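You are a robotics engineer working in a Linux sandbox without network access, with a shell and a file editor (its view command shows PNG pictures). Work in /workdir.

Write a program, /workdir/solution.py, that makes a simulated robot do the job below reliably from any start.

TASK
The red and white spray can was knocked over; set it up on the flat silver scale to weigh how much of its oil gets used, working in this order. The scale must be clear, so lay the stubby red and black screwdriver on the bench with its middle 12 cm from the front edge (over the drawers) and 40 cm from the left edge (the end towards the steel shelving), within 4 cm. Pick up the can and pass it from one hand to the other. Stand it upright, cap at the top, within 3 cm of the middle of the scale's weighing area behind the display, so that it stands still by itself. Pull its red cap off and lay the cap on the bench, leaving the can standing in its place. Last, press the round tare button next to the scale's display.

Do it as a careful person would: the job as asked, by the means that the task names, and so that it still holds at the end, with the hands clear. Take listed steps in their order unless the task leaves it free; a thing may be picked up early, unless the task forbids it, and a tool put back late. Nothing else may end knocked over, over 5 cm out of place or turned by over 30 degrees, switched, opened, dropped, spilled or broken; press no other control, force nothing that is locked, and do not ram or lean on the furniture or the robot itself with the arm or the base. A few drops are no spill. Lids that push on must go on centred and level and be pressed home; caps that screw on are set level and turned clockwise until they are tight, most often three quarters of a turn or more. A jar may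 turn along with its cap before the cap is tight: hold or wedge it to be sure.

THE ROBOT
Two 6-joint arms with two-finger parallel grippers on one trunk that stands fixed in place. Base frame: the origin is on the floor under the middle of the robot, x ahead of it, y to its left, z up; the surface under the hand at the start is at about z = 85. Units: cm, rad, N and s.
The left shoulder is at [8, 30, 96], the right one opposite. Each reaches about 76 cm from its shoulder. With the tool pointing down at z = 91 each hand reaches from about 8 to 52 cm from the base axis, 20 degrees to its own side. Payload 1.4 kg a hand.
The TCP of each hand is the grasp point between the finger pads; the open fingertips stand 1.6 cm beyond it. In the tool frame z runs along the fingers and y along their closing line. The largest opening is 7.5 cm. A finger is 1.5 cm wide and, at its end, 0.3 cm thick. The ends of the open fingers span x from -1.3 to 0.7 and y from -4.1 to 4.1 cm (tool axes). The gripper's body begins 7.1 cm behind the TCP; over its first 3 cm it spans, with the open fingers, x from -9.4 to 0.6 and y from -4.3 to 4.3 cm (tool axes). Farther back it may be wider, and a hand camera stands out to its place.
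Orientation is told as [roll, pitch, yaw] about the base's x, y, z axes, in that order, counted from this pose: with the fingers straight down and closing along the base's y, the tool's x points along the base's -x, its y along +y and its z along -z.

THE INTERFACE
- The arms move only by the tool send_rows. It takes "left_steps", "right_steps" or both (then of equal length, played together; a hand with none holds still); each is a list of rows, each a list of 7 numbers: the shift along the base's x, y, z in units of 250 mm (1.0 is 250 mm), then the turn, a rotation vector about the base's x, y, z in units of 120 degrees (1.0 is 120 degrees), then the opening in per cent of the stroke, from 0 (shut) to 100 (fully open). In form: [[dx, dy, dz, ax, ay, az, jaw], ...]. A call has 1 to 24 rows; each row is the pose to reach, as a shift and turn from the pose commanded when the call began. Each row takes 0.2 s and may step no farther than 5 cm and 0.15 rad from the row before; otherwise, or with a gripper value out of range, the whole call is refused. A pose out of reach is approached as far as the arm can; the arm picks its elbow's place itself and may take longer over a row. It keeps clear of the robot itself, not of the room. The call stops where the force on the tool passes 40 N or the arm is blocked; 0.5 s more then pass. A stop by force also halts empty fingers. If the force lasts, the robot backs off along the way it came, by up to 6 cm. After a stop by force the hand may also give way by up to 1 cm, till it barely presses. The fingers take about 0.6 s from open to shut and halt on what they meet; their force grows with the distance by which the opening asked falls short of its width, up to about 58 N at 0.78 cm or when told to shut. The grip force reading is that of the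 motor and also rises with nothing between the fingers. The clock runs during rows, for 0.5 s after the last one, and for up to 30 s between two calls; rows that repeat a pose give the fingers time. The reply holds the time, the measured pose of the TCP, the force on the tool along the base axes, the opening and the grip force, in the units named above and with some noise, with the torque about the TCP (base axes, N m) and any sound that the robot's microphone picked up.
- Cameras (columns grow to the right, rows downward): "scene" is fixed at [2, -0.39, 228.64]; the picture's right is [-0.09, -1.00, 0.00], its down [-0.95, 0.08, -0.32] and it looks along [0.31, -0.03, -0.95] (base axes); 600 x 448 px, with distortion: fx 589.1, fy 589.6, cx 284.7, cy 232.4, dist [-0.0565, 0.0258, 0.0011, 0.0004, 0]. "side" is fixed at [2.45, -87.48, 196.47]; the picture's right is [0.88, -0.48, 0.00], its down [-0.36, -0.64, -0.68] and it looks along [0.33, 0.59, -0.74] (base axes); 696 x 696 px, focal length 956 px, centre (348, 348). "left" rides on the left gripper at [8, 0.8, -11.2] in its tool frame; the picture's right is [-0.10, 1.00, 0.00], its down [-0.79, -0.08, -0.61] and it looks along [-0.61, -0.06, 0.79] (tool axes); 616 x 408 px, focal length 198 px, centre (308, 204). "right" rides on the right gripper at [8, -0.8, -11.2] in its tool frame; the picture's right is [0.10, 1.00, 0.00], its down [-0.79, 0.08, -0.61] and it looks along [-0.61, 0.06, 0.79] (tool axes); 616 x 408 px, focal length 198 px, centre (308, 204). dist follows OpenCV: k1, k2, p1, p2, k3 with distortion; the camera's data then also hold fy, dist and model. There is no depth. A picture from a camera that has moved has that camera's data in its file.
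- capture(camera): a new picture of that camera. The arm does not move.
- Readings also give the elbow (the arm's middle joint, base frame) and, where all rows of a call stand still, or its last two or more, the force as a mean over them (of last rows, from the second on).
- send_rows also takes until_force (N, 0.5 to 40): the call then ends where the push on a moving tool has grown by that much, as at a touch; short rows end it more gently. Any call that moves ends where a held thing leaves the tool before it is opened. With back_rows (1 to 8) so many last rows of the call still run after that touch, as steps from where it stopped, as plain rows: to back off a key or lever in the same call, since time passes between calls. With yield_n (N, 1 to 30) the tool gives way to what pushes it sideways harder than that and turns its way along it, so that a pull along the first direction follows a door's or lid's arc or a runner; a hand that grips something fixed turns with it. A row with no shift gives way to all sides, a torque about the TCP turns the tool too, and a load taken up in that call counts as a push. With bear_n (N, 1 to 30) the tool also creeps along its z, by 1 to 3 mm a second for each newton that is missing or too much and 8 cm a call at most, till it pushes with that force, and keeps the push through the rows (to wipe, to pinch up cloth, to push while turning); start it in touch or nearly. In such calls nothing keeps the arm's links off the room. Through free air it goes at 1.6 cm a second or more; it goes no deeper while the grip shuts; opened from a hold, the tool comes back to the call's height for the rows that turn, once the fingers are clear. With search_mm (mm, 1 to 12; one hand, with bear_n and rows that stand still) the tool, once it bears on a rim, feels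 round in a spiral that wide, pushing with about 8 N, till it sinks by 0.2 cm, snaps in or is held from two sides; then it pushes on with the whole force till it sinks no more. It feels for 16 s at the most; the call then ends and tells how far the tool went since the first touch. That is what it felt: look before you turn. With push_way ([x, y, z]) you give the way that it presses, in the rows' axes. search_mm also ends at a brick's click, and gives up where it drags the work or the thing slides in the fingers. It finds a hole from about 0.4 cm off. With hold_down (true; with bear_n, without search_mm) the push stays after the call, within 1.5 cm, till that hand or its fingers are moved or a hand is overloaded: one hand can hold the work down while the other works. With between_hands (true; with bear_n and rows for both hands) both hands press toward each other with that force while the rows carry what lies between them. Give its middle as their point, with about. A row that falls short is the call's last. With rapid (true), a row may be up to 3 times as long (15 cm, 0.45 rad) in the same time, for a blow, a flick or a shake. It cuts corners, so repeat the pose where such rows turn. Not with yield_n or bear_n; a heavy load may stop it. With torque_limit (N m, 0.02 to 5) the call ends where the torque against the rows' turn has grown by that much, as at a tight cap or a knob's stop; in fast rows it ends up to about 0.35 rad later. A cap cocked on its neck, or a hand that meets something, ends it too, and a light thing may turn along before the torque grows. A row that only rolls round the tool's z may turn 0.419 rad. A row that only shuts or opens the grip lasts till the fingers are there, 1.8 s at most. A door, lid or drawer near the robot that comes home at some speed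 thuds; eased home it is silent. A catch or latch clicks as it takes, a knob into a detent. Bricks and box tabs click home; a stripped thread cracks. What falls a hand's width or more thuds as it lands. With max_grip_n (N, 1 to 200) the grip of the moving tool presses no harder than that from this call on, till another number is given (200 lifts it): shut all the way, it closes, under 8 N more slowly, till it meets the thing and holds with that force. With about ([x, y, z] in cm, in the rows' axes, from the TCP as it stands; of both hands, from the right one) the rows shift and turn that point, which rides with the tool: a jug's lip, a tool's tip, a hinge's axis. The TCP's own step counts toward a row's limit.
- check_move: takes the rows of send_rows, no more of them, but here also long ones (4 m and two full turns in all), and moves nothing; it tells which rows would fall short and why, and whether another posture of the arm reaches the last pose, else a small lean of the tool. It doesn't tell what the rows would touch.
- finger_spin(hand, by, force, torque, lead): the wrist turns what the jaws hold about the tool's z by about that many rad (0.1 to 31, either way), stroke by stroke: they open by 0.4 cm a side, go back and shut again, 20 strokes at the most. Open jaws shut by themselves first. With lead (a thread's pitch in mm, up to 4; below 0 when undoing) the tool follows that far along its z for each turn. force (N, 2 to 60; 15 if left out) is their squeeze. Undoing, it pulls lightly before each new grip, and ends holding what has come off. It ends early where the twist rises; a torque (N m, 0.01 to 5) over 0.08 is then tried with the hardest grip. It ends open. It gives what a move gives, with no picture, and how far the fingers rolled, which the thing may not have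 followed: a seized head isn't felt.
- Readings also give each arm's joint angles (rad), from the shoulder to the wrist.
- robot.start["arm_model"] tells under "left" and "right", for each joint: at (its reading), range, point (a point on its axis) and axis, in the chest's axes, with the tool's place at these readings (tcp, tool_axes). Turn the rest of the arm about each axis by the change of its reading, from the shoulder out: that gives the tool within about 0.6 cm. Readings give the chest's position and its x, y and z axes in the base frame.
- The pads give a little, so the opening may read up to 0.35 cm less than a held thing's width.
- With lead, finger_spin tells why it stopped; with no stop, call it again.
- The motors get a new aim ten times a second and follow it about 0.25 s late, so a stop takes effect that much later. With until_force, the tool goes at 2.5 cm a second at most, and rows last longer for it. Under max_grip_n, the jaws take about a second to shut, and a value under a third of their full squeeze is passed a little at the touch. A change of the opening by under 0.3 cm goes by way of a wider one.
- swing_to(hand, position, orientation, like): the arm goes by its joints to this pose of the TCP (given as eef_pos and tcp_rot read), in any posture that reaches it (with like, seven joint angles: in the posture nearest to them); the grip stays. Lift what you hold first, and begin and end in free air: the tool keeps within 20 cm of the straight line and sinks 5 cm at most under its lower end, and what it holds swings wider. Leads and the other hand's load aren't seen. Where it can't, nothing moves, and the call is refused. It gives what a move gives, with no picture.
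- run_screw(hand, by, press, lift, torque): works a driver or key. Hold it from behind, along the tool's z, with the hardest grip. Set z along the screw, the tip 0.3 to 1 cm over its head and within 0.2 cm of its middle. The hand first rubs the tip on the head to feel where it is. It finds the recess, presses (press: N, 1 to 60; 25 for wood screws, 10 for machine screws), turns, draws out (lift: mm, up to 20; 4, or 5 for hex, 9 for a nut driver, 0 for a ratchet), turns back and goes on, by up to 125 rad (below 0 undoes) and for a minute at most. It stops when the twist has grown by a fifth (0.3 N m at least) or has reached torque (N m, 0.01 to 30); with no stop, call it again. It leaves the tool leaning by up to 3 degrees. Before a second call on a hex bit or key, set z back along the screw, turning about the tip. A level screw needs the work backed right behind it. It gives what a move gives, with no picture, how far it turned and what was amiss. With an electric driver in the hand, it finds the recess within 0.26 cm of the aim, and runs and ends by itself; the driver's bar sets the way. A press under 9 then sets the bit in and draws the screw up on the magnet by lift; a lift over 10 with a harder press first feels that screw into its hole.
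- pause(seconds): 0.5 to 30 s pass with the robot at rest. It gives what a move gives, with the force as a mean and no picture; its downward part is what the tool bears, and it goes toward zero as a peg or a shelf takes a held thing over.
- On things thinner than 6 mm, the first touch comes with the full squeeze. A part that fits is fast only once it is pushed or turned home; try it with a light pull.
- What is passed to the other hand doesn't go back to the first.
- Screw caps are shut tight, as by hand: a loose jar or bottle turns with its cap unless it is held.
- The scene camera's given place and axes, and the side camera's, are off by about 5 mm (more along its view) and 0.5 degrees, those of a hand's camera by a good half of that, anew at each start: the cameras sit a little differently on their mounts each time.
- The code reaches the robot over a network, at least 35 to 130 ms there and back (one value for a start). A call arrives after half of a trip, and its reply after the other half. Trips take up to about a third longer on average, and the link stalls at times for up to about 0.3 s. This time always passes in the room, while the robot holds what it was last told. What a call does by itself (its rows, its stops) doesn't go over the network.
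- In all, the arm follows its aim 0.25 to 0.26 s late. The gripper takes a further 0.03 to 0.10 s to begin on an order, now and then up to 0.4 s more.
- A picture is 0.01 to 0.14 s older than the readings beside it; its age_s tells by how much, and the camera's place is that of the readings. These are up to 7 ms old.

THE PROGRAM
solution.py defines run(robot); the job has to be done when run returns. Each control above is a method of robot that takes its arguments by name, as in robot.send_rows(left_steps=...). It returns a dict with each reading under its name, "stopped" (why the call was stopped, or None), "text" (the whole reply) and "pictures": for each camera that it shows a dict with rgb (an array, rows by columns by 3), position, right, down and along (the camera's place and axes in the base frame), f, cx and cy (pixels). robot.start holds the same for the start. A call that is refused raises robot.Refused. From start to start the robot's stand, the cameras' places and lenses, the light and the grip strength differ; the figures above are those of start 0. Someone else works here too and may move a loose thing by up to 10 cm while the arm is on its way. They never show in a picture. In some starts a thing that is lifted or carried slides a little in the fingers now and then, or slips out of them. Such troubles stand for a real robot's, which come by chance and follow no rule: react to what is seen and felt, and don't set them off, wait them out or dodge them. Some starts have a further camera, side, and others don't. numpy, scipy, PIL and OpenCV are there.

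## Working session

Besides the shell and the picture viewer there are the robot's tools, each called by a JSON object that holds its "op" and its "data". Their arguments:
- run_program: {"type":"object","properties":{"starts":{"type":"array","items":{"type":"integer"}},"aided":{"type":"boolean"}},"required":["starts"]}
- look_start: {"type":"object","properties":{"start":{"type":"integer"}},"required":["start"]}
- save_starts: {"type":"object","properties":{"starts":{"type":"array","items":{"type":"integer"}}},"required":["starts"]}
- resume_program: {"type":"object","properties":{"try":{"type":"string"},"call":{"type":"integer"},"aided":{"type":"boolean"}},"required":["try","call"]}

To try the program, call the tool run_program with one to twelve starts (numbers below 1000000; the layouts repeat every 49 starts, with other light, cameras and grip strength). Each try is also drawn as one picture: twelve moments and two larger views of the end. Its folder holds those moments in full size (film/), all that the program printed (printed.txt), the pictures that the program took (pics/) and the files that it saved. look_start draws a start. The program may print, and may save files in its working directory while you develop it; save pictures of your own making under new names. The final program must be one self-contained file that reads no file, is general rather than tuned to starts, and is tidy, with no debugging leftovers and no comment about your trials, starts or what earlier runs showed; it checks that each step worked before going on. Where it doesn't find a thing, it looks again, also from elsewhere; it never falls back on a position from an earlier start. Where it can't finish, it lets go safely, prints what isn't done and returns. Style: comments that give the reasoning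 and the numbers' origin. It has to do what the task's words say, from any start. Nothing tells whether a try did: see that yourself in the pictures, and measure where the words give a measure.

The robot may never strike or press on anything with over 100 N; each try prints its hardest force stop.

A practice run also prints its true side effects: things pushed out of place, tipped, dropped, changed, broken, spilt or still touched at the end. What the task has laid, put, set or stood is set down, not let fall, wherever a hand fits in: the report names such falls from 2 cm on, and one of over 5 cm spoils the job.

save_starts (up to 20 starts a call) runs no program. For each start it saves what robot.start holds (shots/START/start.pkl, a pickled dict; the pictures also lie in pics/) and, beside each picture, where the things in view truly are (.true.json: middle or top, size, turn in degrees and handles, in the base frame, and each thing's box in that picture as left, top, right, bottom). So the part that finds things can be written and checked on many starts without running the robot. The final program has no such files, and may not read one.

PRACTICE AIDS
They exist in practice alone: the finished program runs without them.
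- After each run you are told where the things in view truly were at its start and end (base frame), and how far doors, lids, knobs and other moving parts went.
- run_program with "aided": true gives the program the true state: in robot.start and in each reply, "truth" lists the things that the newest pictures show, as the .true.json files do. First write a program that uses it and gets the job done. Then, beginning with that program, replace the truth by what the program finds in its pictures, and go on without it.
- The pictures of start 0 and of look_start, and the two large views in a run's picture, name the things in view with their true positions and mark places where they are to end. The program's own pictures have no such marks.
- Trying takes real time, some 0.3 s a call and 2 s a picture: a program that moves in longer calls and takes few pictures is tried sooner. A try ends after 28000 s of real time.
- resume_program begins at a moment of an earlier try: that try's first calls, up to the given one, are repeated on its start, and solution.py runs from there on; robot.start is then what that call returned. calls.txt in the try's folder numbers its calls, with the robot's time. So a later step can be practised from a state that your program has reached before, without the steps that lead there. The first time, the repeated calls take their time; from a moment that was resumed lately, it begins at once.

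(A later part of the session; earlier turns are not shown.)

```bash
cd /workdir; cat src/d_job.py | head -420
```

```text
# ------------------------------------------------------------------- looking, taking, leaving

WORK_AREA, WORK_REACH = np.array([55.0, 0.0, BENCH_Z]), 65.0    # takes in all that hands reach
NEAR = 0.56     # share of the standoff at which the fingertips have almost reached the can
ALL_ROUND = degrees(0, 355, 5)


def standoff(model, grip, share=1.0):
    """Where a hand comes from to take a thing, and goes to after leaving it."""
    if model is DRIVER:     # thin and near the end of the reach: a short, steep way will do
        return moved(grip @ shift(z=-4 * share), 2.5 * share * UP)
    # A level hand also rises, in the plane between its jaws, since its camera hangs low.
    return grip @ shift(x=3 * share * axis(grip, 0)[..., 2], z=-8 * share)


def apart(a, b):
    """The distance between two places, seen from above."""
    return np.linalg.norm((a - b)[..., :2], axis=-1)


def at_least(value, limit):
    """A cost that rises as a distance comes down to its limit, and is infinite below it."""
    return np.where(value > limit, 2 / np.maximum(value, limit), np.inf)


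def cheapest(cost, what):
    if not np.isfinite(cost).any():
        raise NoWay(f"there is no way to {what}")
    return np.unravel_index(np.argmin(cost), np.shape(cost))


class Bench:
    """What is known of the bench, and the ways to find, take and leave things on it."""

    def __init__(self, robot):
        self.robot = robot
        readings = dict(robot.start)
        self.arms = [Arm(robot, name, readings) for name in ("left", "right")]
        self.scene_offset = np.zeros(3)     # what the fixed camera's given place lacks
        self.scale = self.heights = None
        self.front = None       # a frame on the front edge, its x pointing onto the bench
        self.left_at = {}       # where each thing that was set down was last seen

    # Looking

    def fixed_view(self, camera):
        view = View(self.robot.capture(camera=camera)["pictures"][camera])
        view.pose = moved(view.pose, self.scene_offset)
        return view

    def free_arms(self):
        return [arm for arm in self.arms if not arm.holds()]

    def park(self, arm):
        if apart(place(arm.pose()), place(arm.home)) > 4:
            arm.travel(arm.home, self.heights)

    def look_at(self, arm, point):
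        """A hand's picture of a place, from as near as the arm allows. With these distances the
        place lies between the fingertips and the picture's edge."""
        back, pitch = grid(np.arange(10, 60, 2.0), degrees(50, 60, 5))
        way = heading(point[:2] - arm.root)
        poses = shift(*point[:2], BENCH_Z + 18) @ turn(z=way) @ shift(x=-back) @ aim(0, pitch)
        cost = self.strain(arm, None, poses) + 0.1 * back - 3 * pitch
        arm.travel(poses[cheapest(cost, "look there")], self.heights)
        arm.set_jaws(STROKE)
        return arm.look()

    def views(self):
        """Pictures to search: from above with the arms out of the way, then by the free hands."""
        free = self.free_arms()
        for arm in free:
            self.park(arm)
        view = self.fixed_view("scene")
        if SCALE.fit(view, self.scale, (0.2, 0.2, 0, 0, 0, 0.5))[1] < SEEN:     # it was moved
            scale, score = find_scale(view, place(self.scale), 30)
            if score > SEEN:
                self.scale = scale
        if free == self.arms:
            self.heights = Heights(view, self.scale, self.front)
            for model, pose in self.left_at.items():
                self.heights.enter(model, pose)
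        yield view
        for arm in free:
            for out in (0, 30):
                yield self.look_at(arm, WORK_AREA + [0, out * arm.side, 0])
            self.park(arm)

    def seek(self, view, model, around, reach):
        """Search a picture, leaving out the other red things that are known."""
        for other, pose in self.left_at.items():
            if other is not model:
                view.hide(other.hull(pose, 0.5))
        return find_resting(view, model, around, reach, self.scale)

    def measure(self, view, model, guess, spread):
        """The pose of a thing that should be at guess, or None. Had it been moved a little, a
        part of it might still fit there, so that fit must beat the best one nearby."""
        if holder := self.hand_with(model):
            rivals = [(holder.slid(view), spread)]
        else:
            rival = self.seek(view, model, at(guess, model.red_height * UP), 12)[0]
            rivals = [] if rival is None else [(rival, resting_spread(rival, 0.6) / 2)]
        thing, score = model.best_of(view, [(guess, spread)] + rivals)
        return thing if score > SEEN else None

    def confirm(self, view, model, guess, spread):
        """Measure a thing that plans have been made for. Among other things these hold within
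        3 cm of guess; in free air, farther."""
        thing = self.measure(view, model, guess, spread)
        ends, limit = [np.zeros(3), 2 * model.middle], 8 if self.hand_with(model) else 3
        if thing is None or apart(apply(thing, ends), apply(guess, ends)).max() > limit:
            raise Trouble(f"the {model.name} is not where it was")
        return thing

    def find(self, model):
        """Look where a thing was left, with the nearer hand; failing that, everywhere."""
        guess = self.left_at.get(model)
        if guess is not None:
            middle = at(guess, model.middle)
            arm = min(self.free_arms(), key=lambda arm: apart(place(arm.pose()), middle))
            thing = self.measure(self.look_at(arm, middle), model, guess, resting_spread(guess, 0.3))
            if thing is not None:
                self.left_at[model] = thing
                self.heights.enter(model, thing)
                return thing
            del self.left_at[model]
        for view in self.views():
            if model is DRIVER:     # patches of the can could pass for it, but not the reverse
                can, score = self.seek(view, CAN, WORK_AREA, WORK_REACH)
                if score > SEEN:
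                    view.hide(CAN.hull(can, 0.5))
            thing, score = self.seek(view, model, WORK_AREA, WORK_REACH)
            if score > SEEN:
                return thing
        raise Trouble(f"the {model.name} is nowhere to be seen")

    # Taking

    def strain(self, arm, model, poses, opening=STROKE, heights=None):
        """The cost of each tool pose in reach and nearness to things; infinite if it won't do.
        The heights are upper bounds, so to dip below them is dear but not ruled out."""
        cost = at_least(arm.solve(poses)[1], 0.4)
        ok = np.isfinite(cost)
        if ok.any():
            both = np.array([poses[ok], standoff(model, poses[ok])])
            hand = hand_points(opening)
            points = apply(both, hand)
            points[..., 2] -= 0.07 * np.linalg.norm(hand, axis=1)   # allow for 4 degrees of lean
            over = (points[..., 2] - surface_under(self.scale, points)).min((0, 2))
            into = np.maximum(0, (heights or self.heights).near(points, 0.5) - points[..., 2])
            reach = at_least(arm.solve(both)[1].min(0), 0.4)
            cost[ok] = np.where(over > 0, reach + 0.05 * into.sum((0, 2)), np.inf)
        return cost

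    def close_in(self, arm, model, thing, grip, spread):
        """Take hold of a thing at grip (in its frame), and tell where it was. What almost fills
        the jaws is measured twice more on the way in."""
        arm.set_jaws(model.opening)
        arm.travel(standoff(model, thing @ grip), self.heights)
        seen = self.confirm(arm.look(), model, thing, spread)
        if model is not DRIVER:     # of which the low camera sees too little to do better
            arm.move(standoff(model, seen @ grip))
            arm.move(standoff(model, seen @ grip, NEAR))
            thing = self.confirm(arm.look(), model, seen, np.array(spread) / 2)
        arm.settle(standoff(model, thing @ grip, NEAR))
        arm.settle(thing @ grip)
        arm.grip(model, thing)
        return thing

    def pick_up(self, model, found, options):
        """Lift a thing with the best of options(arm, thing): grips and their costs."""
        def best(arms, thing):
            grips, costs = zip(*(options(arm, thing) for arm in arms))
            costs = [cost + self.strain(arm, model, thing @ some, model.opening, others)
                     + 20 * axis(thing @ some, 1)[:, 2] ** 2        # both fingers equally high
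                     for arm, some, cost in zip(arms, grips, costs)]
            hand, grip = cheapest(np.array(costs), f"grip the {model.name}")
            return arms[hand], grips[hand][grip]

        others = self.heights.without(model, found)
        self.heights.enter(model, found)
        arm = best(self.free_arms(), found)[0]
        for other in self.free_arms():
            if other is not arm:
                self.park(other)
        middle, spread = at(found, model.middle), resting_spread(found, 0.3)
        thing = self.confirm(self.look_at(arm, middle), model, found, spread)
        # Where it seems to lie lower, so does what it lies on: plan with the known height.
        grip = best([arm], moved(thing, (middle - at(thing, model.middle)) * UP))[1]
        self.close_in(arm, model, thing, grip, 0.7 * spread)
        self.left_at.pop(model, None)
        self.heights = others
        arm.withdraw(moved(arm.pose(), 3 * UP) if lean(thing) < 45
                     else standoff(model, arm.pose(), 0.7))
        arm.check_load()
        return arm

    def hand_with(self, model):
        return next((arm for arm in self.arms if arm.holds() and arm.load is model), None)

    # Leaving

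    def rests(self, arm, places, slopes, step=5):
        """Ways to leave a hand's load with its middle over one of the places, the jaws level and
        its axis at one of the slopes from the vertical, and their costs. A slope that is no
        quarter turn lets it tip the last bit; that is for where the camera needs the room. On
        its side, a round thing may roll."""
        model = arm.load
        which, way, slope = grid(np.arange(len(places)), degrees(0, 360 - step, step),
                                 np.radians(slopes))
        poses = turn(z=way) @ turn(y=slope) @ shift(z=-model.length / 2)
        lowest = (np.minimum(place(poses)[:, 2], at(poses, 2 * model.middle)[:, 2])
                  - model.radius * abs(np.sin(slope)))
        poses = moved(poses, places[which] - lowest[:, None] * UP)
        opening = min(STROKE, arm.reading("grip_width") + LEEWAY)
        return poses, (4 * abs(np.sin(2 * slope)) + 8 * abs(np.sin(slope))
                       + self.strain(arm, model, poses @ np.linalg.inv(arm.held), opening))

    def free_rests(self, arm):
        """The same on bare bench, with a hand's breadth to other things and to the edge."""
        model = arm.load
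        x, y = grid(np.arange(8, 30, 2.0), np.arange(-60, 46, 3.0))
        places = apply(self.front, np.c_[x, y, 0 * x])
        places = places[self.heights.near(places, model.radius + 1.5) == BENCH_Z]
        if not len(places):
            raise NoWay(f"there is no room for the {model.name}")
        poses, cost = self.rests(arm, places, model.slopes, 15)
        poses, cost = poses[np.isfinite(cost)], cost[np.isfinite(cost)]
        line = apply(poses, np.linspace(0, model.length, 7)[:, None] * UP)
        for margin, price in ((1.5, np.inf), (3.5, 1.0), (5.5, 0.5)):
            cost[(self.heights.near(line, model.radius + margin) > BENCH_Z).any(1)] += price
        inside = ((line - place(self.front)) @ axis(self.front, 0)).min(1, initial=np.inf)
        return poses, (cost + 4 * at_least(inside - model.radius, 2)
                       + 0.05 * apart(place(poses), place(arm.home)))

    def put_down(self, arm, rests, cost):
        model = arm.load
        rest = rests[cheapest(cost, f"set the {model.name} down")]
        arm.travel(moved(rest @ np.linalg.inv(arm.held), 3 * UP), self.heights)
        planned = arm.held
        arm.check_load()
        if np.linalg.norm(model.hull(arm.held) - model.hull(planned), axis=1).max() > 1.5:
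            raise Trouble(f"the {model.name} has slid in the {arm.name} hand")
        arm.set_down(rest @ np.linalg.inv(arm.held))
        arm.let_go()
        # It comes to rest upright or on its side.
        middle = at(rest, model.middle)
        foot = shift(*middle[:2], surface_under(self.scale, middle))
        self.left_at[model] = foot if abs(axis(rest)[2]) > 0.7 else (
            foot @ shift(z=model.radius) @ lying(heading(axis(rest))) @ shift(*-model.middle))
        self.heights.enter(model, self.left_at[model])
        arm.withdraw(standoff(model, arm.pose()))

    def recover(self):
        """After trouble, take the hands that carry nothing out of the way."""
        for arm in self.free_arms():
            if self.heights and apart(place(arm.pose()), place(arm.home)) > 4:
                try:
                    arm.let_go()
                    arm.withdraw(standoff(None, arm.pose()))
                    self.park(arm)
                except Trouble as trouble:
                    print(f"While backing off, {trouble}.")

    def clear_hands(self):
        """Set down whatever is still held, and park."""
        self.recover()
        for arm in self.arms * 3:
            try:
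                if arm.holds():
                    self.put_down(arm, *self.free_rests(arm))
                    self.park(arm)
            except Trouble as trouble:
                print(f"While putting things down, {trouble}.")
                self.recover()


# ----------------------------------------------------------------------------------- the job

def cap_grips(arm, cap):
    """Grips of a loose cap, from any side."""
    around, pitch, roll = grid(ALL_ROUND, degrees(-80, 80, 10), [0, np.pi])
    return shift(z=CAP_LENGTH / 2) @ aim(around, pitch, roll), 0 * around


class Job(Bench):
    """The task's steps. Each goes on from how things stand, does nothing if it finds its aim
    reached, and raises Trouble unless it has seen so in the end."""

    def __init__(self, robot):
        super().__init__(robot)
        self.goal = None                    # of the screwdriver
        self.giver = self.taker = None
        self.passed = False                 # the can has changed hands
        self.can = CAN                      # the model that it matches now

    # Bearings

    def overviews(self):
        """Pictures of the bench's middle, and the degrees by which their cameras may lean."""
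        for arm in self.arms:       # straight up first: nothing is known yet of what stands where
            arm.withdraw(shift(*place(arm.pose())[:2], BENCH_Z + 14))
            arm.move(arm.home, FAST)
        for camera in ("scene", "side"):
            if camera in self.robot.start["pictures"]:
                yield self.fixed_view(camera), 0.3
        for arm in self.arms:
            arm.move(moved(aim(-0.7 * arm.side, 1.1), [30, 14 * arm.side, BENCH_Z + 22]), FAST)
            view = arm.look()
            arm.move(arm.home, FAST)
            yield view, 2.0

    def survey(self):
        """Find the scale, the way that the bench runs, and its front edge."""
        for view, doubt in self.overviews():
            lack = level_by_room(view, np.eye(4), np.radians([doubt, doubt, 8]))
            scale, score = find_scale(view, WORK_AREA, 35)
            if lack is not None and score > SEEN:
                room = moved(turn(z=-lack[2]), [*place(scale)[:2], BENCH_Z])
                depth = first_long_edge(view, room @ turn(z=np.pi), 50, (-35, 35))
                if depth:
                    self.scale, self.front = scale, room @ shift(x=-depth)
                    self.heights = Heights(view, self.scale, self.front)
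                    return
        raise Trouble("the scale or the bench's front edge is nowhere to be seen")

    def align_cameras(self):
        """Shift the cameras so that all see the scale in one place: between where the two hands
        see it, as they are nearer, and at its known height."""
        tries = moved(self.scale, np.array(grid(*[np.arange(-4, 4.1, 0.25)] * 2, [-1, 0, 1])).T)
        for arm in self.arms:
            arm.room = self.front
            arm.look()      # a second posture for the arm's calibration
            seen, score = SCALE.search(self.look_at(arm, place(self.scale)), tries,
                                       (0.6, 0.6, 0.6, 0.2, 0.2, 0.7))
            if score < SEEN:
                raise Trouble(f"the {arm.name} hand doesn't see the scale")
            arm.offset += place(self.scale) - place(seen)
            self.park(arm)
        common = np.mean([arm.offset for arm in self.arms], axis=0) * [1, 1, 0]
        self.scale, self.front = moved(self.scale, -common), moved(self.front, -common)
        self.scene_offset -= common
        for arm in self.arms:
            arm.offset -= common

    def get_bearings(self):
        if self.goal is not None:
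            return
        self.survey()
        self.align_cameras()
        # The fixed cameras often miss the left edge. The left hand seeks it from the scale's
        # side on, in the bare strip along the front, till two of its pictures agree.
        arm, widths = self.arms[0], []
        strip = self.front @ turn(z=np.pi / 2) @ shift(x=12)
        for step in ([0, 0, 0], [-3, 5, 0], [3, -4, 0], [-5, -2, 2], [-6, 10, 1]):
            arm.move(moved(arm.home, step), FAST)
            width = first_long_edge(arm.look(), strip, 90, (-20, -2))
            if width:
                widths.append(width)
                alike = [other for other in widths if abs(other - width) < 1.5]
                if len(alike) > 1:
                    self.goal = at(strip, [np.mean(alike) - GOAL_FROM_LEFT, -GOAL_FROM_FRONT, 0])
                    return
        raise Trouble("the bench's left edge is nowhere to be seen")

    # The screwdriver

    def driver_grips(self, arm, driver):
        """Pinches of the handle with the fingers' ends, best by the hand nearer to the goal. Far
        out the hand can't be turned square to the handle; the pads hold it askew as well."""
        end, skew, pitch, roll = grid([0, np.pi], degrees(-40, 40, 2.5), degrees(30, 90, 2.5),
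                                      degrees(-10, 10, 5))
        tools = moved(aim(heading(axis(driver)) + end + skew, pitch, roll),
                      at(driver, HANDLE_MIDDLE * UP)) @ shift(0.1, 0, -0.7)
        grips = np.linalg.inv(driver) @ tools
        return grips, (14 * axis(grips, 1)[:, 2] ** 2 + 4 * (pitch - 1) ** 2
                       + 0.05 * apart(arm.root, self.goal[:2]))

    def driver_in_place(self, driver):
        """Of the 4 cm allowed, half are left for the errors of measuring."""
        return DRIVER in self.left_at and apart(at(driver, DRIVER_LENGTH / 2 * UP), self.goal) < 2

    def clear_scale(self):
        arm = self.hand_with(DRIVER)
        if not arm:
            driver = self.find(DRIVER)
            if self.driver_in_place(driver):
                return
            arm = self.pick_up(DRIVER, driver, self.driver_grips)
        rests, cost = self.rests(arm, self.goal[None], DRIVER.slopes)
        if np.isinf(cost).all():    # then as near as can be, for the other hand to go on
            rests, cost = self.free_rests(arm)
            cost += 0.3 * apart(place(rests), self.goal)
        self.put_down(arm, rests, cost)
        if not self.driver_in_place(self.find(DRIVER)):
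            raise Trouble("the screwdriver doesn't lie in its place")

    # The can

    def can_grips(self, arm, can):
        """The giver leaves room on the can for the taker; the taker needs its camera, which
        hangs towards the foot, to stay above the foot. Any other grip is a last resort."""
        height, around, pitch, roll = grid([4.5, 8.0, 10.5, 12.0], ALL_ROUND, degrees(-50, 15, 5),
                                           [0, np.pi])
        grips = shift(z=height) @ aim(around, np.where(roll, -pitch, pitch), roll)
        if self.passed:
            lowest = apply(grips, HAND_CAMERA)[..., 2].min(1)
            serves = (arm is self.taker) & (roll == 0) & (lowest > 0)
            cost = 3 * (pitch - 0.2) ** 2 + 0.2 * abs(height - 10.5)
        else:
            serves = (arm is self.giver) & (abs(height - 8.25) > 3)
            cost = 3 * (pitch + 0.35) ** 2 + roll + 0.5 * height
        return grips, np.where(serves, cost, 30 + pitch ** 2 + 0.5 * abs(height - 8))

    def hand_over(self):
        giver, taker = self.giver, self.taker
```

```bash
cd /workdir; cat src/d_job.py | tail -n +421
```

```text
        def takings():      # from the side that faces away from the giver
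            given = np.linalg.inv(giver.held)
            height, around = grid(np.arange(7.6, 12, 0.5), degrees(130, 230, 10))
            grips = shift(z=height) @ aim(heading(axis(given)) + around, np.radians(12))
            return grips, (2 * at_least(hands_gap(giver.held @ grips), 0.6)
                           + 0.3 * (height - 10.6) ** 2)

        # Midway between the arms and well over the bench, in case the can slips.
        inward, nod, spin, high = grid(degrees(0, 90, 10), degrees(-90, 90, 30),
                                       degrees(0, 350, 10), [19.0, 22.0])
        cans = (shift(place(self.front)[0] + 13, 3 * taker.side, BENCH_Z + high) @ turn(y=nod)
                @ turn(x=-taker.side * inward) @ turn(z=spin) @ shift(*-CAN.middle))
        cost = (self.strain(giver, CAN, cans @ np.linalg.inv(giver.held))
                + 2 * (inward - 0.35) ** 2 + nod ** 2 + 0.1 * high)
        best = np.argsort(cost)[:120]
        grips, grip_cost = takings()
        cost = cost[best, None] + grip_cost + self.strain(taker, CAN, cans[best, None] @ grips)
        goal = cans[best[cheapest(cost, "pass the can")[0]]] @ np.linalg.inv(giver.held)
        giver.travel(goal, self.heights)
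        giver.settle(goal)
        giver.check_load()

        can = giver.pose() @ giver.held
        grips, cost = takings()
        grip = grips[cheapest(cost + self.strain(taker, CAN, can @ grips), "take the can over")]
        self.close_in(taker, CAN, can, grip, (1, 1, 1, 3, 3, 0))
        giver.load, self.passed = None, True
        taker.move(taker.pose())    # it takes up the weight
        giver.let_go()
        giver.withdraw(standoff(CAN, giver.pose()))
        self.park(giver)
        taker.check_load()

    def can_in_place(self, can):
        """Of the 3 cm allowed, 1 is left for the errors of measuring."""
        return (self.can in self.left_at and lean(can) < 10
                and apart(place(can), at(self.scale, PAN)) < 2)

    def stand_can(self):
        arm = self.hand_with(self.can)
        if not arm:
            can = self.find(self.can)
            if self.can_in_place(can):
                return
            if not self.giver:
                self.giver, self.taker = sorted(self.arms, key=lambda a: -a.side * place(can)[1])
            arm = self.pick_up(self.can, can, self.can_grips)
        try:
            if arm is self.giver and not self.passed:
                self.hand_over()
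                arm = self.taker
            if arm is not self.taker or not self.passed:
                raise NoWay("the can is in the wrong hand")
            self.put_down(arm, *self.rests(arm, at(self.scale, PAN)[None], [0.0]))
        except NoWay:
            # Lay it where the hand whose turn it is can get the grip that it needs.
            grip = shift(z=10.5) @ aim(0, 0.1) if self.passed else shift(z=4.5) @ aim(0, -0.35)
            rests, cost = self.free_rests(arm)
            cans = moved(lying(heading(axis(rests))), place(rests))
            self.put_down(arm, rests, cost + self.strain(
                self.taker if self.passed else self.giver, CAN, cans @ grip))
            raise
        can = self.left_at[self.can]
        can = self.confirm(arm.look(), self.can, can, resting_spread(can, 0.3))
        self.left_at[self.can] = can
        if not self.can_in_place(can):
            raise Trouble("the can doesn't stand in its place")

    # The cap

    def pull_cap(self):
        """The cap holds with about twice the can's weight, so one hand holds the can down."""
        if self.can is OPEN_CAN:
            return
        holder, puller = self.taker, self.giver
        can = shift(*place(self.left_at[CAN])[:2], BENCH_Z + SCALE_HEIGHT)
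        others = self.heights.without(CAN, can)
        # The holder is as low as its camera lets it be. Both grip with the fingers' ends only,
        # and from opposite sides, so that their wedges pass each other.
        hold_way, pull_way, pitch = grid(degrees(30, 90, 5), degrees(30, 90, 5), degrees(10, 30, 5))
        holds = shift(z=8.7) @ aim(-holder.side * hold_way, np.radians(5)) @ shift(z=-0.8)
        pulls = shift(z=16.0) @ aim(-puller.side * pull_way, pitch) @ shift(z=-0.3)
        best = cheapest(self.strain(holder, CAN, can @ holds, STROKE, others)
                        + self.strain(puller, CAN, can @ pulls, STROKE, others)
                        + at_least(puller.solve(can @ shift(z=4) @ pulls)[1], 0.4)
                        + 2 * at_least(hands_gap(np.linalg.inv(holds) @ pulls), 0.4)
                        + 3 * (pitch - 0.6) ** 2, "get both hands on the can")
        can = self.close_in(holder, CAN, can, holds[best], 0.6 * resting_spread(can, 0.3))
        holder.load = None      # the scale bears it
        self.close_in(puller, CAN, can, pulls[best], resting_spread(can, 0.3))
        puller.load = None
        for arm in self.arms:
            arm.heard = ""
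            arm.relax()

        # Pull harder step by step: the soft arm springs up by all that it pulls too hard.
        free = place(puller.pose())[2] + 2.5
        for force in np.arange(4, 25, 1.5):
            for arm, push in ((holder, -force - 1), (puller, force)):
                if place(puller.pose())[2] < free:
                    arm.push(push * UP, place(arm.held))
        if place(puller.pose())[2] < free:
            raise Trouble("the cap doesn't come off")
        puller.load, puller.held = CAP, puller.held @ shift(z=CAP_SEAT)
        if not puller.holds() and "pop" not in holder.heard + puller.heard:
            raise Trouble("the fingers slid off the cap")
        self.can, self.left_at[OPEN_CAN] = OPEN_CAN, self.left_at.pop(CAN)
        holder.push(np.zeros(3), place(holder.held))
        holder.let_go()
        holder.withdraw(standoff(CAN, holder.pose()))
        self.park(holder)
        puller.check_load()

    def lay_cap(self):
        arm = self.hand_with(CAP)
        if not arm:
            cap = self.find(CAP)
            if CAP in self.left_at:
                return
            arm = self.pick_up(CAP, cap, cap_grips)
        self.put_down(arm, *self.free_rests(arm))
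        cap = self.left_at[CAP]
        self.confirm(arm.look(), CAP, cap, resting_spread(cap, 0.5))
        self.park(arm)

    # The button

    def tare(self):
        """Press with the corner of the shut fingertips, harder until the button clicks."""
        tip = np.array([0.6, 0, 1.6])
        way, pitch = grid(degrees(-80, 80, 5), degrees(45, 70, 5))
        presses = moved(aim(way, pitch), TARE) @ shift(*-tip)
        hand, best = cheapest(np.array([
            self.strain(arm, SCALE, self.scale @ presses, 0) + (pitch - 1) ** 2
            + (way + 0.7 * arm.side) ** 2 + 0.03 * apart(place(arm.pose()), place(self.scale))
            for arm in self.arms]), "press the button")
        arm = self.arms[hand]
        self.park(self.arms[1 - hand])
        arm.travel(standoff(SCALE, self.scale @ presses[best]), self.heights)
        scale, score = SCALE.fit(arm.look(), self.scale, (0.5, 0.5, 0.4, 0.3, 0.3, 0.7))
        if score < SEEN:
            raise Trouble(f"the {arm.name} hand doesn't see the scale")
        press = scale @ presses[best]
        arm.set_jaws(0)
        arm.settle(moved(press, 1.5 * UP))
        arm.heard = ""
        arm.move(press)
        for force in (3, 6, 9):
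            if "click" not in arm.heard:
                arm.push(-force * UP, tip)
        arm.move(moved(press, 2 * UP))
        arm.move(standoff(SCALE, press))
        if "click" not in arm.heard:
            raise Trouble("the button didn't click")
        self.park(arm)


def run(robot):
    job = Job(robot)
    steps = [(job.get_bearings, "finding the scale and the bench's edges"),
             (job.clear_scale, "laying the screwdriver in its place"),
             (job.stand_can, "passing the can and standing it on the scale"),
             (job.pull_cap, "pulling the cap off"),
             (job.lay_cap, "laying the cap on the bench"),
             (job.clear_scale, "checking that the screwdriver is still in its place"),
             (job.stand_can, "checking that the can is still in its place"),
             (job.tare, "pressing the tare button")]
    to_do = list(steps)
    for _ in range(12):
        if job.free_arms() == job.arms:     # a mishap may have undone something: go over it all
            to_do = list(steps)
        try:
            while to_do:
                to_do[0][0]()
                del to_do[0]
            print("The job is done.")
            return
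        except Trouble as trouble:
            print(f"While {to_do[0][1]}: {trouble}.")
            job.recover()
    job.clear_hands()
    print("Not done: " + "; ".join(name for _, name in to_do) + ".")
```

```bash
cd /workdir; cat src/b_vision.py
```

```text
# ------------------------------------------------------------------------------------ vision

class View:
    """A picture, its camera's pose, and the colour cues that the models are rated by."""

    def __init__(self, picture):
        self.rgb = np.asarray(picture["rgb"], np.uint8)
        self.focal = np.array([picture["f"], picture.get("fy", picture["f"])])
        # The given centre counts from the picture's corner, array indices from a pixel's middle.
        self.centre = np.array([picture["cx"], picture["cy"]]) - 0.5
        self.dist = picture.get("dist")
        self.pose = shift(*picture["position"])
        self.pose[:3, :3] = Rotation.from_matrix(
            np.array([picture[k] for k in ("right", "down", "along")]).T).as_matrix()
        self.clear = np.ones(self.rgb.shape[:2], np.float32)    # 0 where the own hand hides it

        # Ratios of colours, so that exposure and shade matter little; the 12 grey levels that
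        # are added keep the grain of dark parts from counting.
        r, g, b = cv2.split(cv2.GaussianBlur(self.rgb.astype(np.float32), (0, 0), 0.6) + 12)
        redness = (r - np.maximum(g, b)) / r
        light = np.log((r + g + b) / 3)
        self.tone = np.dstack([light, 1.5 * np.log(r / g), 1.5 * np.log(b / g)])
        red = ramp(redness, 0.2, 0.45)
        lit = ramp(light - np.median(light), -0.75, -0.25)
        self.kinds = np.dstack([red, (1 - red) * lit, (1 - red) * (1 - lit), np.ones_like(red)])

    def project(self, points):
        local = ((points - place(self.pose)) @ self.pose[:3, :3]).astype(np.float32)
        depth = np.maximum(local[..., 2], 0.05)
        x, y = local[..., 0] / depth, local[..., 1] / depth
        if self.dist is not None:
            k1, k2, p1, p2, k3 = map(float, self.dist)
            r2 = x * x + y * y
            gain = 1 + r2 * (k1 + r2 * (k2 + r2 * k3))
            x, y = (x * gain + 2 * p1 * x * y + p2 * (r2 + 2 * x * x),
                    y * gain + 2 * p2 * x * y + p1 * (r2 + 2 * y * y))
        return (np.stack([x, y], -1) * self.focal + self.centre).astype(np.float32)

    def rays(self, pixels):
        """Directions through n pixels, in the camera's frame."""
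        flat = (pixels - self.centre) / self.focal
        if self.dist is not None and len(flat):
            flat = cv2.undistortPoints(flat[:, None], np.eye(3), np.float64(self.dist))[:, 0]
        return np.c_[flat, np.ones(len(flat))]

    def hide(self, points):
        """Leave out what lies behind the hull of these points."""
        ahead = points[(points - place(self.pose)) @ axis(self.pose) > 0.5]
        if len(ahead):
            cv2.fillConvexPoly(self.clear, cv2.convexHull(np.int32(self.project(ahead).round())), 0)

    def edges(self, points, beyond):
        """How marked (0 to 1) an edge is at points, across the way to beyond; and the pixels
        just inside of it."""
        pixels = self.project(points)
        step = 1.1 * unit(self.project(beyond) - pixels)
        jump = np.linalg.norm(read(self.tone, pixels + step) - read(self.tone, pixels - step),
                              axis=-1)
        return jump / (jump + 0.3), pixels - 1.6 * step


def read(image, pixels, border=cv2.BORDER_REPLICATE):
    """The image's values at an n x m array of pixels."""
    return cv2.remap(image, np.ascontiguousarray(pixels, np.float32), None, cv2.INTER_LINEAR,
                     borderMode=border)


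def in_sight(view, pixels):
    return read(view.clear, pixels, cv2.BORDER_CONSTANT)


def plane(frame, low, high, step):
    """A grid of points in the xy plane of a frame."""
    x, y = np.meshgrid(np.arange(low[0], high[0], step), np.arange(low[1], high[1], step),
                       indexing="ij")
    return place(frame) + x[..., None] * axis(frame, 0) + y[..., None] * axis(frame, 1)


SEEN = 0.4      # true fits agree by 0.45 to 0.75, fits to other things by about 0.3


class Model:
    """A thing's look. probe() tells, for each pose and each of many spots, how well the picture
    agrees there (0 to 1), and that spot's weight, which is 0 where it is out of sight."""

    middle = np.zeros(3)

    def rate(self, view, poses):
        """Agreement for many poses; a spot out of sight counts as a poor match."""
        scores = []
        for chunk in np.array_split(poses, len(poses) // 1500 + 1):
            agree, weight = self.probe(view, chunk)
            scores.append(0.3 + ((agree - 0.3) * weight).sum(1))
        return np.concatenate(scores)

    def fit(self, view, guess, spread):
        """The pose near guess that agrees best, and the agreement of what is in sight of it.

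        spread is how far off guess may be along and about its own axes, in cm and degrees. The
        search draws poses, keeps the best tenth and draws again round those."""
        spread = np.r_[spread[:3], np.radians(spread[3:])]
        pivot = shift(*self.middle)

        def poses(steps):
            steps = (steps * spread).T
            return guess @ pivot @ shift(*steps[:3]) @ turn(*steps[3:]) @ np.linalg.inv(pivot)

        random = np.random.default_rng(0)
        mean, cover = np.zeros(6), np.eye(6)
        best = np.zeros((1, 6))
        for count in [1200, 600, 400] + [240] * 15:
            steps = np.vstack([mean, best[:5], random.multivariate_normal(mean, cover, count)])
            steps[:, spread == 0] = 0
            agree, weight = self.probe(view, poses(steps))
            if count < 400:     # the same spots for all, else the fit is drawn into full sight
                weight = weight[:1]
            score = ((agree - 0.3) * weight).sum(1) - 0.002 * (steps ** 2).sum(1)
            best = steps[np.argsort(-score)[:24]]
            mean = best.mean(0)
            cover = 0.4 * cover + 0.6 * np.cov(best.T)
        pose = poses(np.array([mean, best[0]]))
        agree, weight = self.probe(view, pose)
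        score = (agree * weight).sum(1) / np.maximum(weight.sum(1), 0.4)
        chosen = int(score[1] > score[0] + 0.02)
        return pose[chosen], score[chosen]

    def best_of(self, view, guesses):
        """Fit from each (pose, spread). The first is the likeliest: others must beat it clearly."""
        fits = [self.fit(view, pose, spread) for pose, spread in guesses]
        scores = self.rate(view, np.array([pose for pose, _ in fits]))
        scores[0] += 0.04
        return fits[scores.argmax()]

    def search(self, view, poses, spread):
        """Fit the few best of many rough poses; the winner and its agreement."""
        found, top = None, 0.0
        scores = self.rate(view, poses) if len(poses) else np.zeros(0)
        for _ in range(3):
            if not len(poses):
                break
            first = poses[scores.argmax()]
            pose = self.fit(view, first, spread)[0]
            score = self.rate(view, pose[None])[0]
            if score > top:
                found, top = pose, score
            other = ((np.linalg.norm(place(poses) - place(first), axis=1) > 2.5)
                     & (scores > top - 0.2))
            poses, scores = poses[other], scores[other]
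        return found, top


RED, PALE, DARK, ANY = range(4)


class Round(Model):
    """A thing turned about its z. Its profile is a list of bands, each given by the height and
    radius at which it ends, its colour, and how much that colour counts."""

    ACROSS = np.linspace(-0.8, 0.8, 5)      # shares of the part of a ring that faces the camera

    def __init__(self, name, profile, newtons, red_height, slopes):
        self.name, self.newtons = name, newtons
        self.red_height = red_height        # of the red part that it is found by
        self.slopes = slopes                # degrees from upright at which it may be let go
        self.waist, self.radius = max(profile, key=lambda band: band[1])[:2]
        self.length = profile[-1][0]
        self.middle = self.length / 2 * UP
        self.opening = min(STROKE, 2 * self.radius + 3)

        corners = np.array([(0, 0)] + [band[:2] for band in profile])
        runs = np.diff(corners, axis=0) + [1e-4, 0]
        kinds = [band[2] for band in profile]
        self.bands = np.c_[corners[:-1], unit(runs)].T
        # A spot's angle round the axis is a mix of the angles at which the bands turn out of
        # sight. Along a band the outline keeps that band's angle, and round a corner of the
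        # profile it passes to the next one's.
        own = np.eye(len(profile))
        faces, seams, outline = [], [], []
        for i, (_, _, kind, weight) in enumerate(profile):
            count = int(np.clip(1.5 * np.linalg.norm(runs[i]), 2, 6 if runs[i, 0] > 0.1 else 2))
            for t in (np.arange(count) + 0.5) / count:
                ring = corners[i] + t * runs[i]
                faces += [(*ring, *unit(runs[i]), kind, weight / count, *share * own[i])
                          for share in self.ACROSS if weight]
                outline += [(*ring, *side * runs[i] / count, kind, *side * own[i], *0 * own[i])
                            for side in (1, -1) if runs[i, 0] > 0.1]
            if corners[i, 1] > 1 and heading(runs[i - 1]) - heading(runs[i]) > 0.3:
                change = own[i] - own[i - 1]
                outline += [(*corners[i], 0, 0, max(kind, kinds[i - 1]),
                             *side * (own[i - 1] + t * change), *change / 8)
                            for t, side in zip(*grid(np.arange(0.5, 8) / 8, [1, -1]))]
            for j, way in ((i - 1, -1), (i + 1, 1)):    # an edge runs round where the red ends
                if kind == RED and 0 <= j < len(kinds) and kinds[j] != RED:
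                    seams += [(*corners[max(i, j)], *unit(runs[i]), way, *share * own[i])
                              for share in self.ACROSS]
        self.faces, self.seams, self.outline = (
            np.float32(spots).reshape(-1, columns + len(own)).T
            for spots, columns in ((faces, 6), (seams, 5), (outline, 5 + len(own))))

    def hull(self, pose, margin=0.0):
        """Points of a cylinder round the thing."""
        return apply(pose, np.vstack([(self.radius + margin) * circle(12) + height * UP
                                      for height in np.linspace(-margin, self.length + margin, 5)]))

    def probe(self, view, poses):
        eye = at(np.linalg.inv(poses), place(view.pose))
        poses = poses @ turn(z=heading(eye))        # now the camera lies in the xz plane
        out, up = np.hypot(eye[:, :1], eye[:, 1:2]) + 1e-6, eye[:, 2:]
        eye = np.stack([out, 0 * out, up], -1)
        h, r, dh, dr = self.bands
        limits = np.float32(np.arccos(np.clip((r + dr / dh * (up - h)) / out, -1, 1)))

        def vectors(angle, along, outward, around=0):
            c, s = np.cos(angle), np.sin(angle)
            return np.stack([outward * c - around * s, outward * s + around * c, along + 0 * c], -1)

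        def spots(h, r, angle):
            """Points, and directions to the camera, which are 0 where the waist hides them."""
            points = vectors(angle, h, r)
            rays = eye - points
            t = (self.waist - h) / (rays[..., 2] + 1e-9)
            hidden = (t > 0) & (np.linalg.norm((points + t[..., None] * rays)[..., :2], axis=-1)
                                < self.radius - 0.05)
            return points, unit(rays) * ~hidden[..., None]

        def match(pixels, kinds):
            return read(view.kinds, pixels)[:, np.arange(len(kinds)), kinds.astype(int)]

        def shares(weights):    # they add up to 1, unless there is next to nothing to see
            return weights / (weights.sum(1, keepdims=True) + 0.3)

        # Each part has agreements, weights and pixels. Spots count by how large they look.
        h, r, dh, dr, kind, weight = self.faces[:6]
        angle = limits @ self.faces[6:]
        points, rays = spots(h, r, angle)
        pixels = view.project(apply(poses, points))
        facing = np.maximum(0, (rays * vectors(angle, -dr, dh)).sum(-1))
        parts = [(match(pixels, kind), 0.3 * shares(weight * facing), pixels)]

        h, r, dh, dr, kind = self.outline[:5]
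        angle, change = (limits @ mix for mix in np.split(self.outline[5:], 2))
        points, rays = spots(h, r, angle)
        normals = np.cross(vectors(angle, dh, dr, r * change), rays)
        size = shares(np.linalg.norm(normals, axis=-1) * (abs(np.sin(angle)) > 0.01)
                      * np.where(kind == RED, 2, 1))        # red stands out against all
        beyond = apply(poses, points + 0.6 * unit(normals))
        marked, inside = view.edges(apply(poses, points), beyond)
        parts.append((marked * (0.3 + 0.7 * match(inside, kind)), 0.45 * size, inside))
        pixels = view.project(beyond)       # the red must not go on outside
        parts.append((0.6 - 0.6 * read(view.kinds, pixels)[..., RED], 0.15 * size, pixels))

        if self.seams.size:
            h, r, dh, dr, way = self.seams[:5]
            angle = limits @ self.seams[5:]
            points, rays = spots(h, r, angle)
            marked, inside = view.edges(apply(poses, points), apply(
                poses, points + 0.1 * vectors(angle, way * dh, way * dr)))
            facing = np.maximum(0, (rays * vectors(angle, -dr, dh)).sum(-1))
            parts.append((marked * read(view.kinds, inside)[..., RED], 0.1 * shares(facing), inside))

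        agree, weight, pixels = (np.concatenate(column, 1) for column in zip(*parts))
        return agree, weight * in_sight(view, pixels)


# Profiles measured in close pictures. The lower half of the can's label is red in front and
# mostly white behind, so its colour is left open, like that of bare metal.
BODY_PROFILE = [(0.0, 3.3, ANY, 0), (0.5, 3.24, ANY, 0), (1.67, 3.22, RED, 0.7),
                (6.2, 3.22, ANY, 0), (13.0, 3.22, PALE, 0.7)]
CAP_PROFILE = [(3.95, 3.1, RED, 1.0), (4.55, 2.8, RED, 0.2), (4.6, 0.0, RED, 0.5)]
NOZZLE_PROFILE = [(14.2, 1.6, ANY, 0), (14.2, 0.6, ANY, 0), (16.2, 0.6, ANY, 0)]
DRIVER_PROFILE = [(0.0, 0.3, RED, 0), (0.5, 1.25, RED, 0.4), (0.92, 1.7, RED, 0.4),
                  (2.4, 1.66, DARK, 0.6), (4.07, 1.35, DARK, 0.5), (4.07, 1.15, DARK, 0),
                  (5.15, 1.1, RED, 0.6), (5.15, 0.3, RED, 0.2), (9.5, 0.3, ANY, 0)]
# The weights are what the scale shows.
CAN = Round("can", BODY_PROFILE + [(CAP_SEAT + h, *rest) for h, *rest in CAP_PROFILE],
            newtons=3.1, red_height=15.3, slopes=[-90, 90])
OPEN_CAN = Round("can", BODY_PROFILE + NOZZLE_PROFILE,
                 newtons=3.0, red_height=1.1, slopes=[-90, 90])
CAP = Round("cap", [(0.0, 3.22, RED, 0.3)] + CAP_PROFILE,
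            newtons=0.1, red_height=2.3, slopes=range(-180, 180, 5))
DRIVER = Round("screwdriver", DRIVER_PROFILE,
               newtons=0.8, red_height=4.6, slopes=[-102, -98, -94, -90, 90, 94, 98, 102])


def rectangle(centre, half, margin, count):
    """Points along a rectangle's sides, and the outward directions."""
    t = np.linspace(-1, 1, count)[:, None]
    points, normals = [], []
    for i, sign in zip(*grid([0, 1], [-1, 1])):
        out, along = sign * np.eye(3)[i], np.eye(3)[1 - i]
        points.append(centre + half[i] * out + t * (half[1 - i] - margin) * along)
        normals.append(np.tile(out, (count, 1)))
    return np.vstack(points), np.vstack(normals)


def circle(count):
    return axis(turn(z=np.arange(count) * 2 * np.pi / count), 0)


class Scale(Model):
    """The top mirrors the room, so only edges and local contrasts count: the outline, the
    greenish display and the dark button."""

    name = "scale"

    def probe(self, view, poses):
        rim, rim_out = rectangle(np.zeros(3), SCALE_HALF - 0.05, 2.0, 12)   # round corners
        display, display_out = rectangle(DISPLAY, DISPLAY_HALF, 0.3, 6)
        ring = circle(12)
        parts = []
        for points, out, weight in ((rim, rim_out, 0.4), (display, display_out, 0.2),
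                                    (TARE + TARE_RADIUS * ring, ring, 0.1)):
            parts.append((*view.edges(apply(poses, points), apply(poses, points + 0.1 * out)),
                          weight))
        # The button is darker, and the display less red and blue, than what is round them.
        for inner, outer, cue, weight in (
                (TARE + 0.6 * ring, TARE + 1.5 * ring, [2.0, 0, 0], 0.15),
                (display - 0.35 * display_out, display + 0.6 * display_out, [0, 6.0, 6.0], 0.15)):
            pixels = view.project(apply(poses, inner))
            contrast = read(view.tone, view.project(apply(poses, outer))) - read(view.tone, pixels)
            parts.append((np.tanh(contrast @ np.float32(cue)), pixels, weight))
        return (np.hstack([agree for agree, _, _ in parts]),
                np.hstack([in_sight(view, pixels) * weight / pixels.shape[1]
                           for _, pixels, weight in parts]))


class Fingers(Model):
    """The outline of the fully open fingers as their own camera sees it, in the tool frame."""

    OUTER = [(0.65, y, z) for y, z in ((4.11, 0.8), (4.18, 0.4), (4.25, 0.0), (4.38, -0.8),
                                       (4.56, -1.5), (5.08, -2.5), (5.52, -3.5))]
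    INNER = [(-0.9, 3.86, 1.5), (-1.6, 3.89, 0.9), (-2.4, 3.91, 0.0), (-3.2, 3.96, -0.9),
             (-4.2, 4.02, -2.0)]
    TIP = [(0.65, 3.9, 1.45)]

    def probe(self, view, poses):
        points = np.array(self.OUTER + self.INNER + self.TIP)
        out = np.array([(0, 1, 0.3)] * len(self.OUTER) + [(0, -1, 0)] * len(self.INNER) + [UP])
        points, out = (np.vstack([a, a * [1, -1, 1]]) for a in (points, out))
        marked, inside = view.edges(apply(poses, points), apply(poses, points + 0.1 * out))
        outside = view.project(apply(poses, points + 0.15 * out))
        darker = read(view.tone, inside)[..., 0] < read(view.tone, outside)[..., 0]
        return marked * darker, np.full(marked.shape, 1 / len(points))


SCALE, FINGERS = Scale(), Fingers()


def find_scale(view, around, reach):
    """Try the scale all ways round each dark spot that could be its button."""
    step = 0.25
    points = plane(shift(*around[:2], BENCH_Z + SCALE_HEIGHT + TARE[2]), (-reach,) * 2, (reach,) * 2, step)
    pixels = view.project(points)
    light = read(view.tone, pixels)[..., 0]
    disc = cv2.getStructuringElement(cv2.MORPH_ELLIPSE, (11, 11))       # just over the button
    spot = cv2.GaussianBlur(cv2.morphologyEx(light, cv2.MORPH_BLACKHAT, disc), (0, 0), 2.5)
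    spot *= (spot == cv2.dilate(spot, disc)) * in_sight(view, pixels)
    buttons = points.reshape(-1, 3)[np.argsort(-spot.ravel())[:80]]
    which, yaw = grid(np.arange(len(buttons)), degrees(0, 357, 3))
    poses = moved(turn(z=yaw) @ shift(*-TARE), buttons[which])
    return SCALE.search(view, poses, (0.4, 0.4, 0, 0, 0, 2))


def red_places(view, around, reach, height, step):
    """Places on a level grid at that height which look red."""
    points = plane(shift(*around[:2], height), (-reach,) * 2, (reach,) * 2, step)
    pixels = view.project(points)
    places = points[read(view.kinds, pixels)[..., RED] * in_sight(view, pixels) > 0.5]
    nearest = np.argsort(np.linalg.norm(places[:, :2] - around[:2], axis=1))
    return places[nearest[:900]]


def resting_spread(pose, doubt=0.0):
    """How far off a thing on a level surface may be. doubt is the share of that which is allowed
    for the ways in which the surface holds it."""
    if 45 < lean(pose) < 135:
        return np.array([doubt, 0.8, 0.8, 5, 4 * doubt, 0])
    return np.array([0.8, 0.8, doubt, 2 * doubt, 2 * doubt, 0])


def find_resting(view, model, around, reach, scale):
    """Search for a thing that lies or stands on the bench or the scale: try it in every way that
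    puts its red part on something red."""
    step = model.radius / 3
    lies, stands = [], []
    for level in (BENCH_Z, BENCH_Z + SCALE_HEIGHT):
        places = red_places(view, around, reach, level + model.radius, step)
        which, yaw = grid(np.arange(len(places)), np.arange(36))
        poses = moved((lying(degrees(0, 350, 10)) @ shift(z=-model.red_height))[yaw], places[which])
        lies.append(poses[surface_under(scale, at(poses, model.middle)) == level])
        if model is not DRIVER:
            places = red_places(view, around, reach, level + model.red_height, step)
            if model is OPEN_CAN:       # its red is only a band: the axis lies behind that
                places = places + model.radius * unit((places - place(view.pose)) * [1, 1, 0])
            places = places[surface_under(scale, places) == level]
            stands.append(shift(*(places - model.red_height * UP).T))
    found = [model.search(view, poses, resting_spread(poses[0]))
             for poses in map(np.concatenate, filter(None, (lies, stands))) if len(poses)]
    return max(found, key=lambda result: result[1], default=(None, 0.0))


def first_long_edge(view, frame, reach, width):
    """How far along the x of a frame on the bench the first edge lies that runs right across a
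    strip from y = width[0] to width[1]; None if there is none. Things on the bench are too
    short to pass for one."""
    step = 0.2
    pixels = view.project(plane(frame, (0, width[0]), (reach, width[1]), step))
    tone = cv2.blur(read(view.tone, pixels), (15, 1))       # grain averages out along the edge
    seen = cv2.erode(in_sight(view, pixels), np.ones((9, 19))) > 0.5
    jump = np.linalg.norm(tone[4:] - tone[:-4], axis=-1)
    strength = np.array([np.percentile(row[ok], 25) if ok.sum() * step > 11 else np.nan
                         for row, ok in zip(jump, seen[2:-2])])
    if np.isnan(strength).all():
        return None
    marked = np.flatnonzero(strength > max(0.04, 3.5 * np.nanpercentile(strength, 30)))
    if not len(marked):
        return None
    return (marked[0] + np.nanargmax(strength[marked[0]:marked[0] + 5]) + 2) * step


def beside(scale, points):
    """How far points lie outside the scale's outline (below 0: over it)."""
    return (abs((points - place(scale)) @ scale[:3, :2]) - SCALE_HALF).max(-1)


def surface_under(scale, points):
    return BENCH_Z + SCALE_HEIGHT * (beside(scale, points) < 0)


class Heights:
    """How high things may stand at each place, from a picture from above. It has no depth, so
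    all that is not bare bench, or is out of sight, is taken to be as high as the tallest."""

    STEP, LOW, HIGH = 0.5, np.array([10.0, -90.0]), np.array([100.0, 90.0])

    def __init__(self, view, scale, front):
        self.scale = scale
        self.points = plane(shift(z=BENCH_Z + 1.5), self.LOW, self.HIGH, self.STEP)
        pixels = view.project(self.points)
        tone = cv2.GaussianBlur(read(view.tone, pixels), (0, 0), 0.8)
        outside = beside(scale, self.points)
        bench = np.median(tone[(outside > 2) & (outside < 10)], axis=0)
        edge = np.linalg.norm(cv2.morphologyEx(tone, cv2.MORPH_GRADIENT, np.ones((3, 3))), axis=-1)
        thing = ((edge > 0.18) | (abs(tone - bench) > [0.6, 0.25, 0.25]).any(-1)) & (outside > 1.8)
        thing |= in_sight(view, pixels) < 0.5
        thing &= (self.points - place(front)) @ axis(front, 0) > 2      # not the edge or the floor
        thing = cv2.morphologyEx(np.uint8(thing), cv2.MORPH_CLOSE, np.ones((7, 7)))
        thing = cv2.morphologyEx(thing, cv2.MORPH_OPEN, np.ones((2, 2)))
        self.top = np.float32(np.where(thing & (outside > 1.8), BENCH_Z + CLUTTER_HEIGHT,
                                       surface_under(scale, self.points)))

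    def footprint(self, model, pose, margin):
        cells = np.round((model.hull(pose)[:, :2] - self.LOW) / self.STEP).astype(np.int32)
        area = np.zeros(self.top.shape, np.uint8)
        cv2.fillConvexPoly(area, cv2.convexHull(cells[:, ::-1].copy()), 1)
        return self.widened(area, margin) > 0

    def enter(self, model, pose):
        self.top[self.footprint(model, pose, 0)] = model.hull(pose)[:, 2].max()

    def without(self, model, pose):
        area = self.footprint(model, pose, 2.5)     # with its shadow and the slant of the view
        other = copy.copy(self)
        other.top = np.float32(np.where(area, surface_under(self.scale, self.points), self.top))
        return other

    def widened(self, image, radius):
        size = 2 * round(radius / self.STEP) + 1
        return cv2.dilate(image, cv2.getStructuringElement(cv2.MORPH_ELLIPSE, (size, size)))

    def near(self, points, radius):
        """The greatest height within radius of each point."""
        index = np.clip(np.round((points[..., :2] - self.LOW) / self.STEP).astype(int),
                        0, np.array(self.top.shape) - 1)
        return self.widened(self.top, radius)[index[..., 0], index[..., 1]]


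def room_lines(view):
    """The picture's straight edges, as rays through their middles and one end, and their
    lengths in pixels."""
    grey = cv2.cvtColor(view.rgb, cv2.COLOR_RGB2GRAY)
    found = cv2.createLineSegmentDetector().detect(np.uint8(255 * (grey / 255) ** 0.7))[0]
    if found is None:
        return np.zeros((0, 3)), np.zeros((0, 3)), np.zeros(0)
    ends = found.reshape(-1, 2, 2)
    length = np.linalg.norm(ends[:, 0] - ends[:, 1], axis=1)
    off_hand = read(cv2.erode(view.clear, np.ones((15, 15))), ends).min(1) > 0.5
    keep = (length > 14) & off_hand
    return view.rays(ends[keep].mean(1)), view.rays(ends[keep, 0]), length[keep]


def level_by_room(view, room, spread):
    """The turn about the base axes that the camera's pose lacks, or None if it can't be told.

    Most straight edges in a workshop are plumb or run along the bench's sides (the axes of
    room), so they must point at one of three vanishing points."""
    middle, end, length = room_lines(view)
    if len(length) < 15:
        return None

    def misses(turns):      # pixels by which each edge's end misses each vanishing direction
        ways = room[:3, :3].T @ (turn(*turns.T) @ view.pose)[:, :3, :3]
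        lines = np.cross(middle[None, :, None], ways[:, None])
        return (abs((lines * end[:, None]).sum(-1)) * view.focal[0]
                / (np.linalg.norm(lines[..., :2], axis=-1) + 1e-9))

    tries = np.random.default_rng(0).normal(size=(1000, 3))
    support = (length * np.exp(-0.5 * (misses(tries * spread).min(2)
                                       / (0.008 * length + 0.2)) ** 2)).sum(1)
    best = tries[support.argmax()]
    for tolerance in (0.8, 0.3):
        best = least_squares(lambda x: np.r_[misses(x[None] * spread)[0].min(1), 0.05 * x], best,
                             loss="arctan", f_scale=tolerance).x
    # Two directions with several edges each are needed to pin down all three angles.
    counts = np.sort((misses(best[None] * spread)[0] < 0.3).sum(0))
    return best * spread if counts[1] >= 5 else None
```

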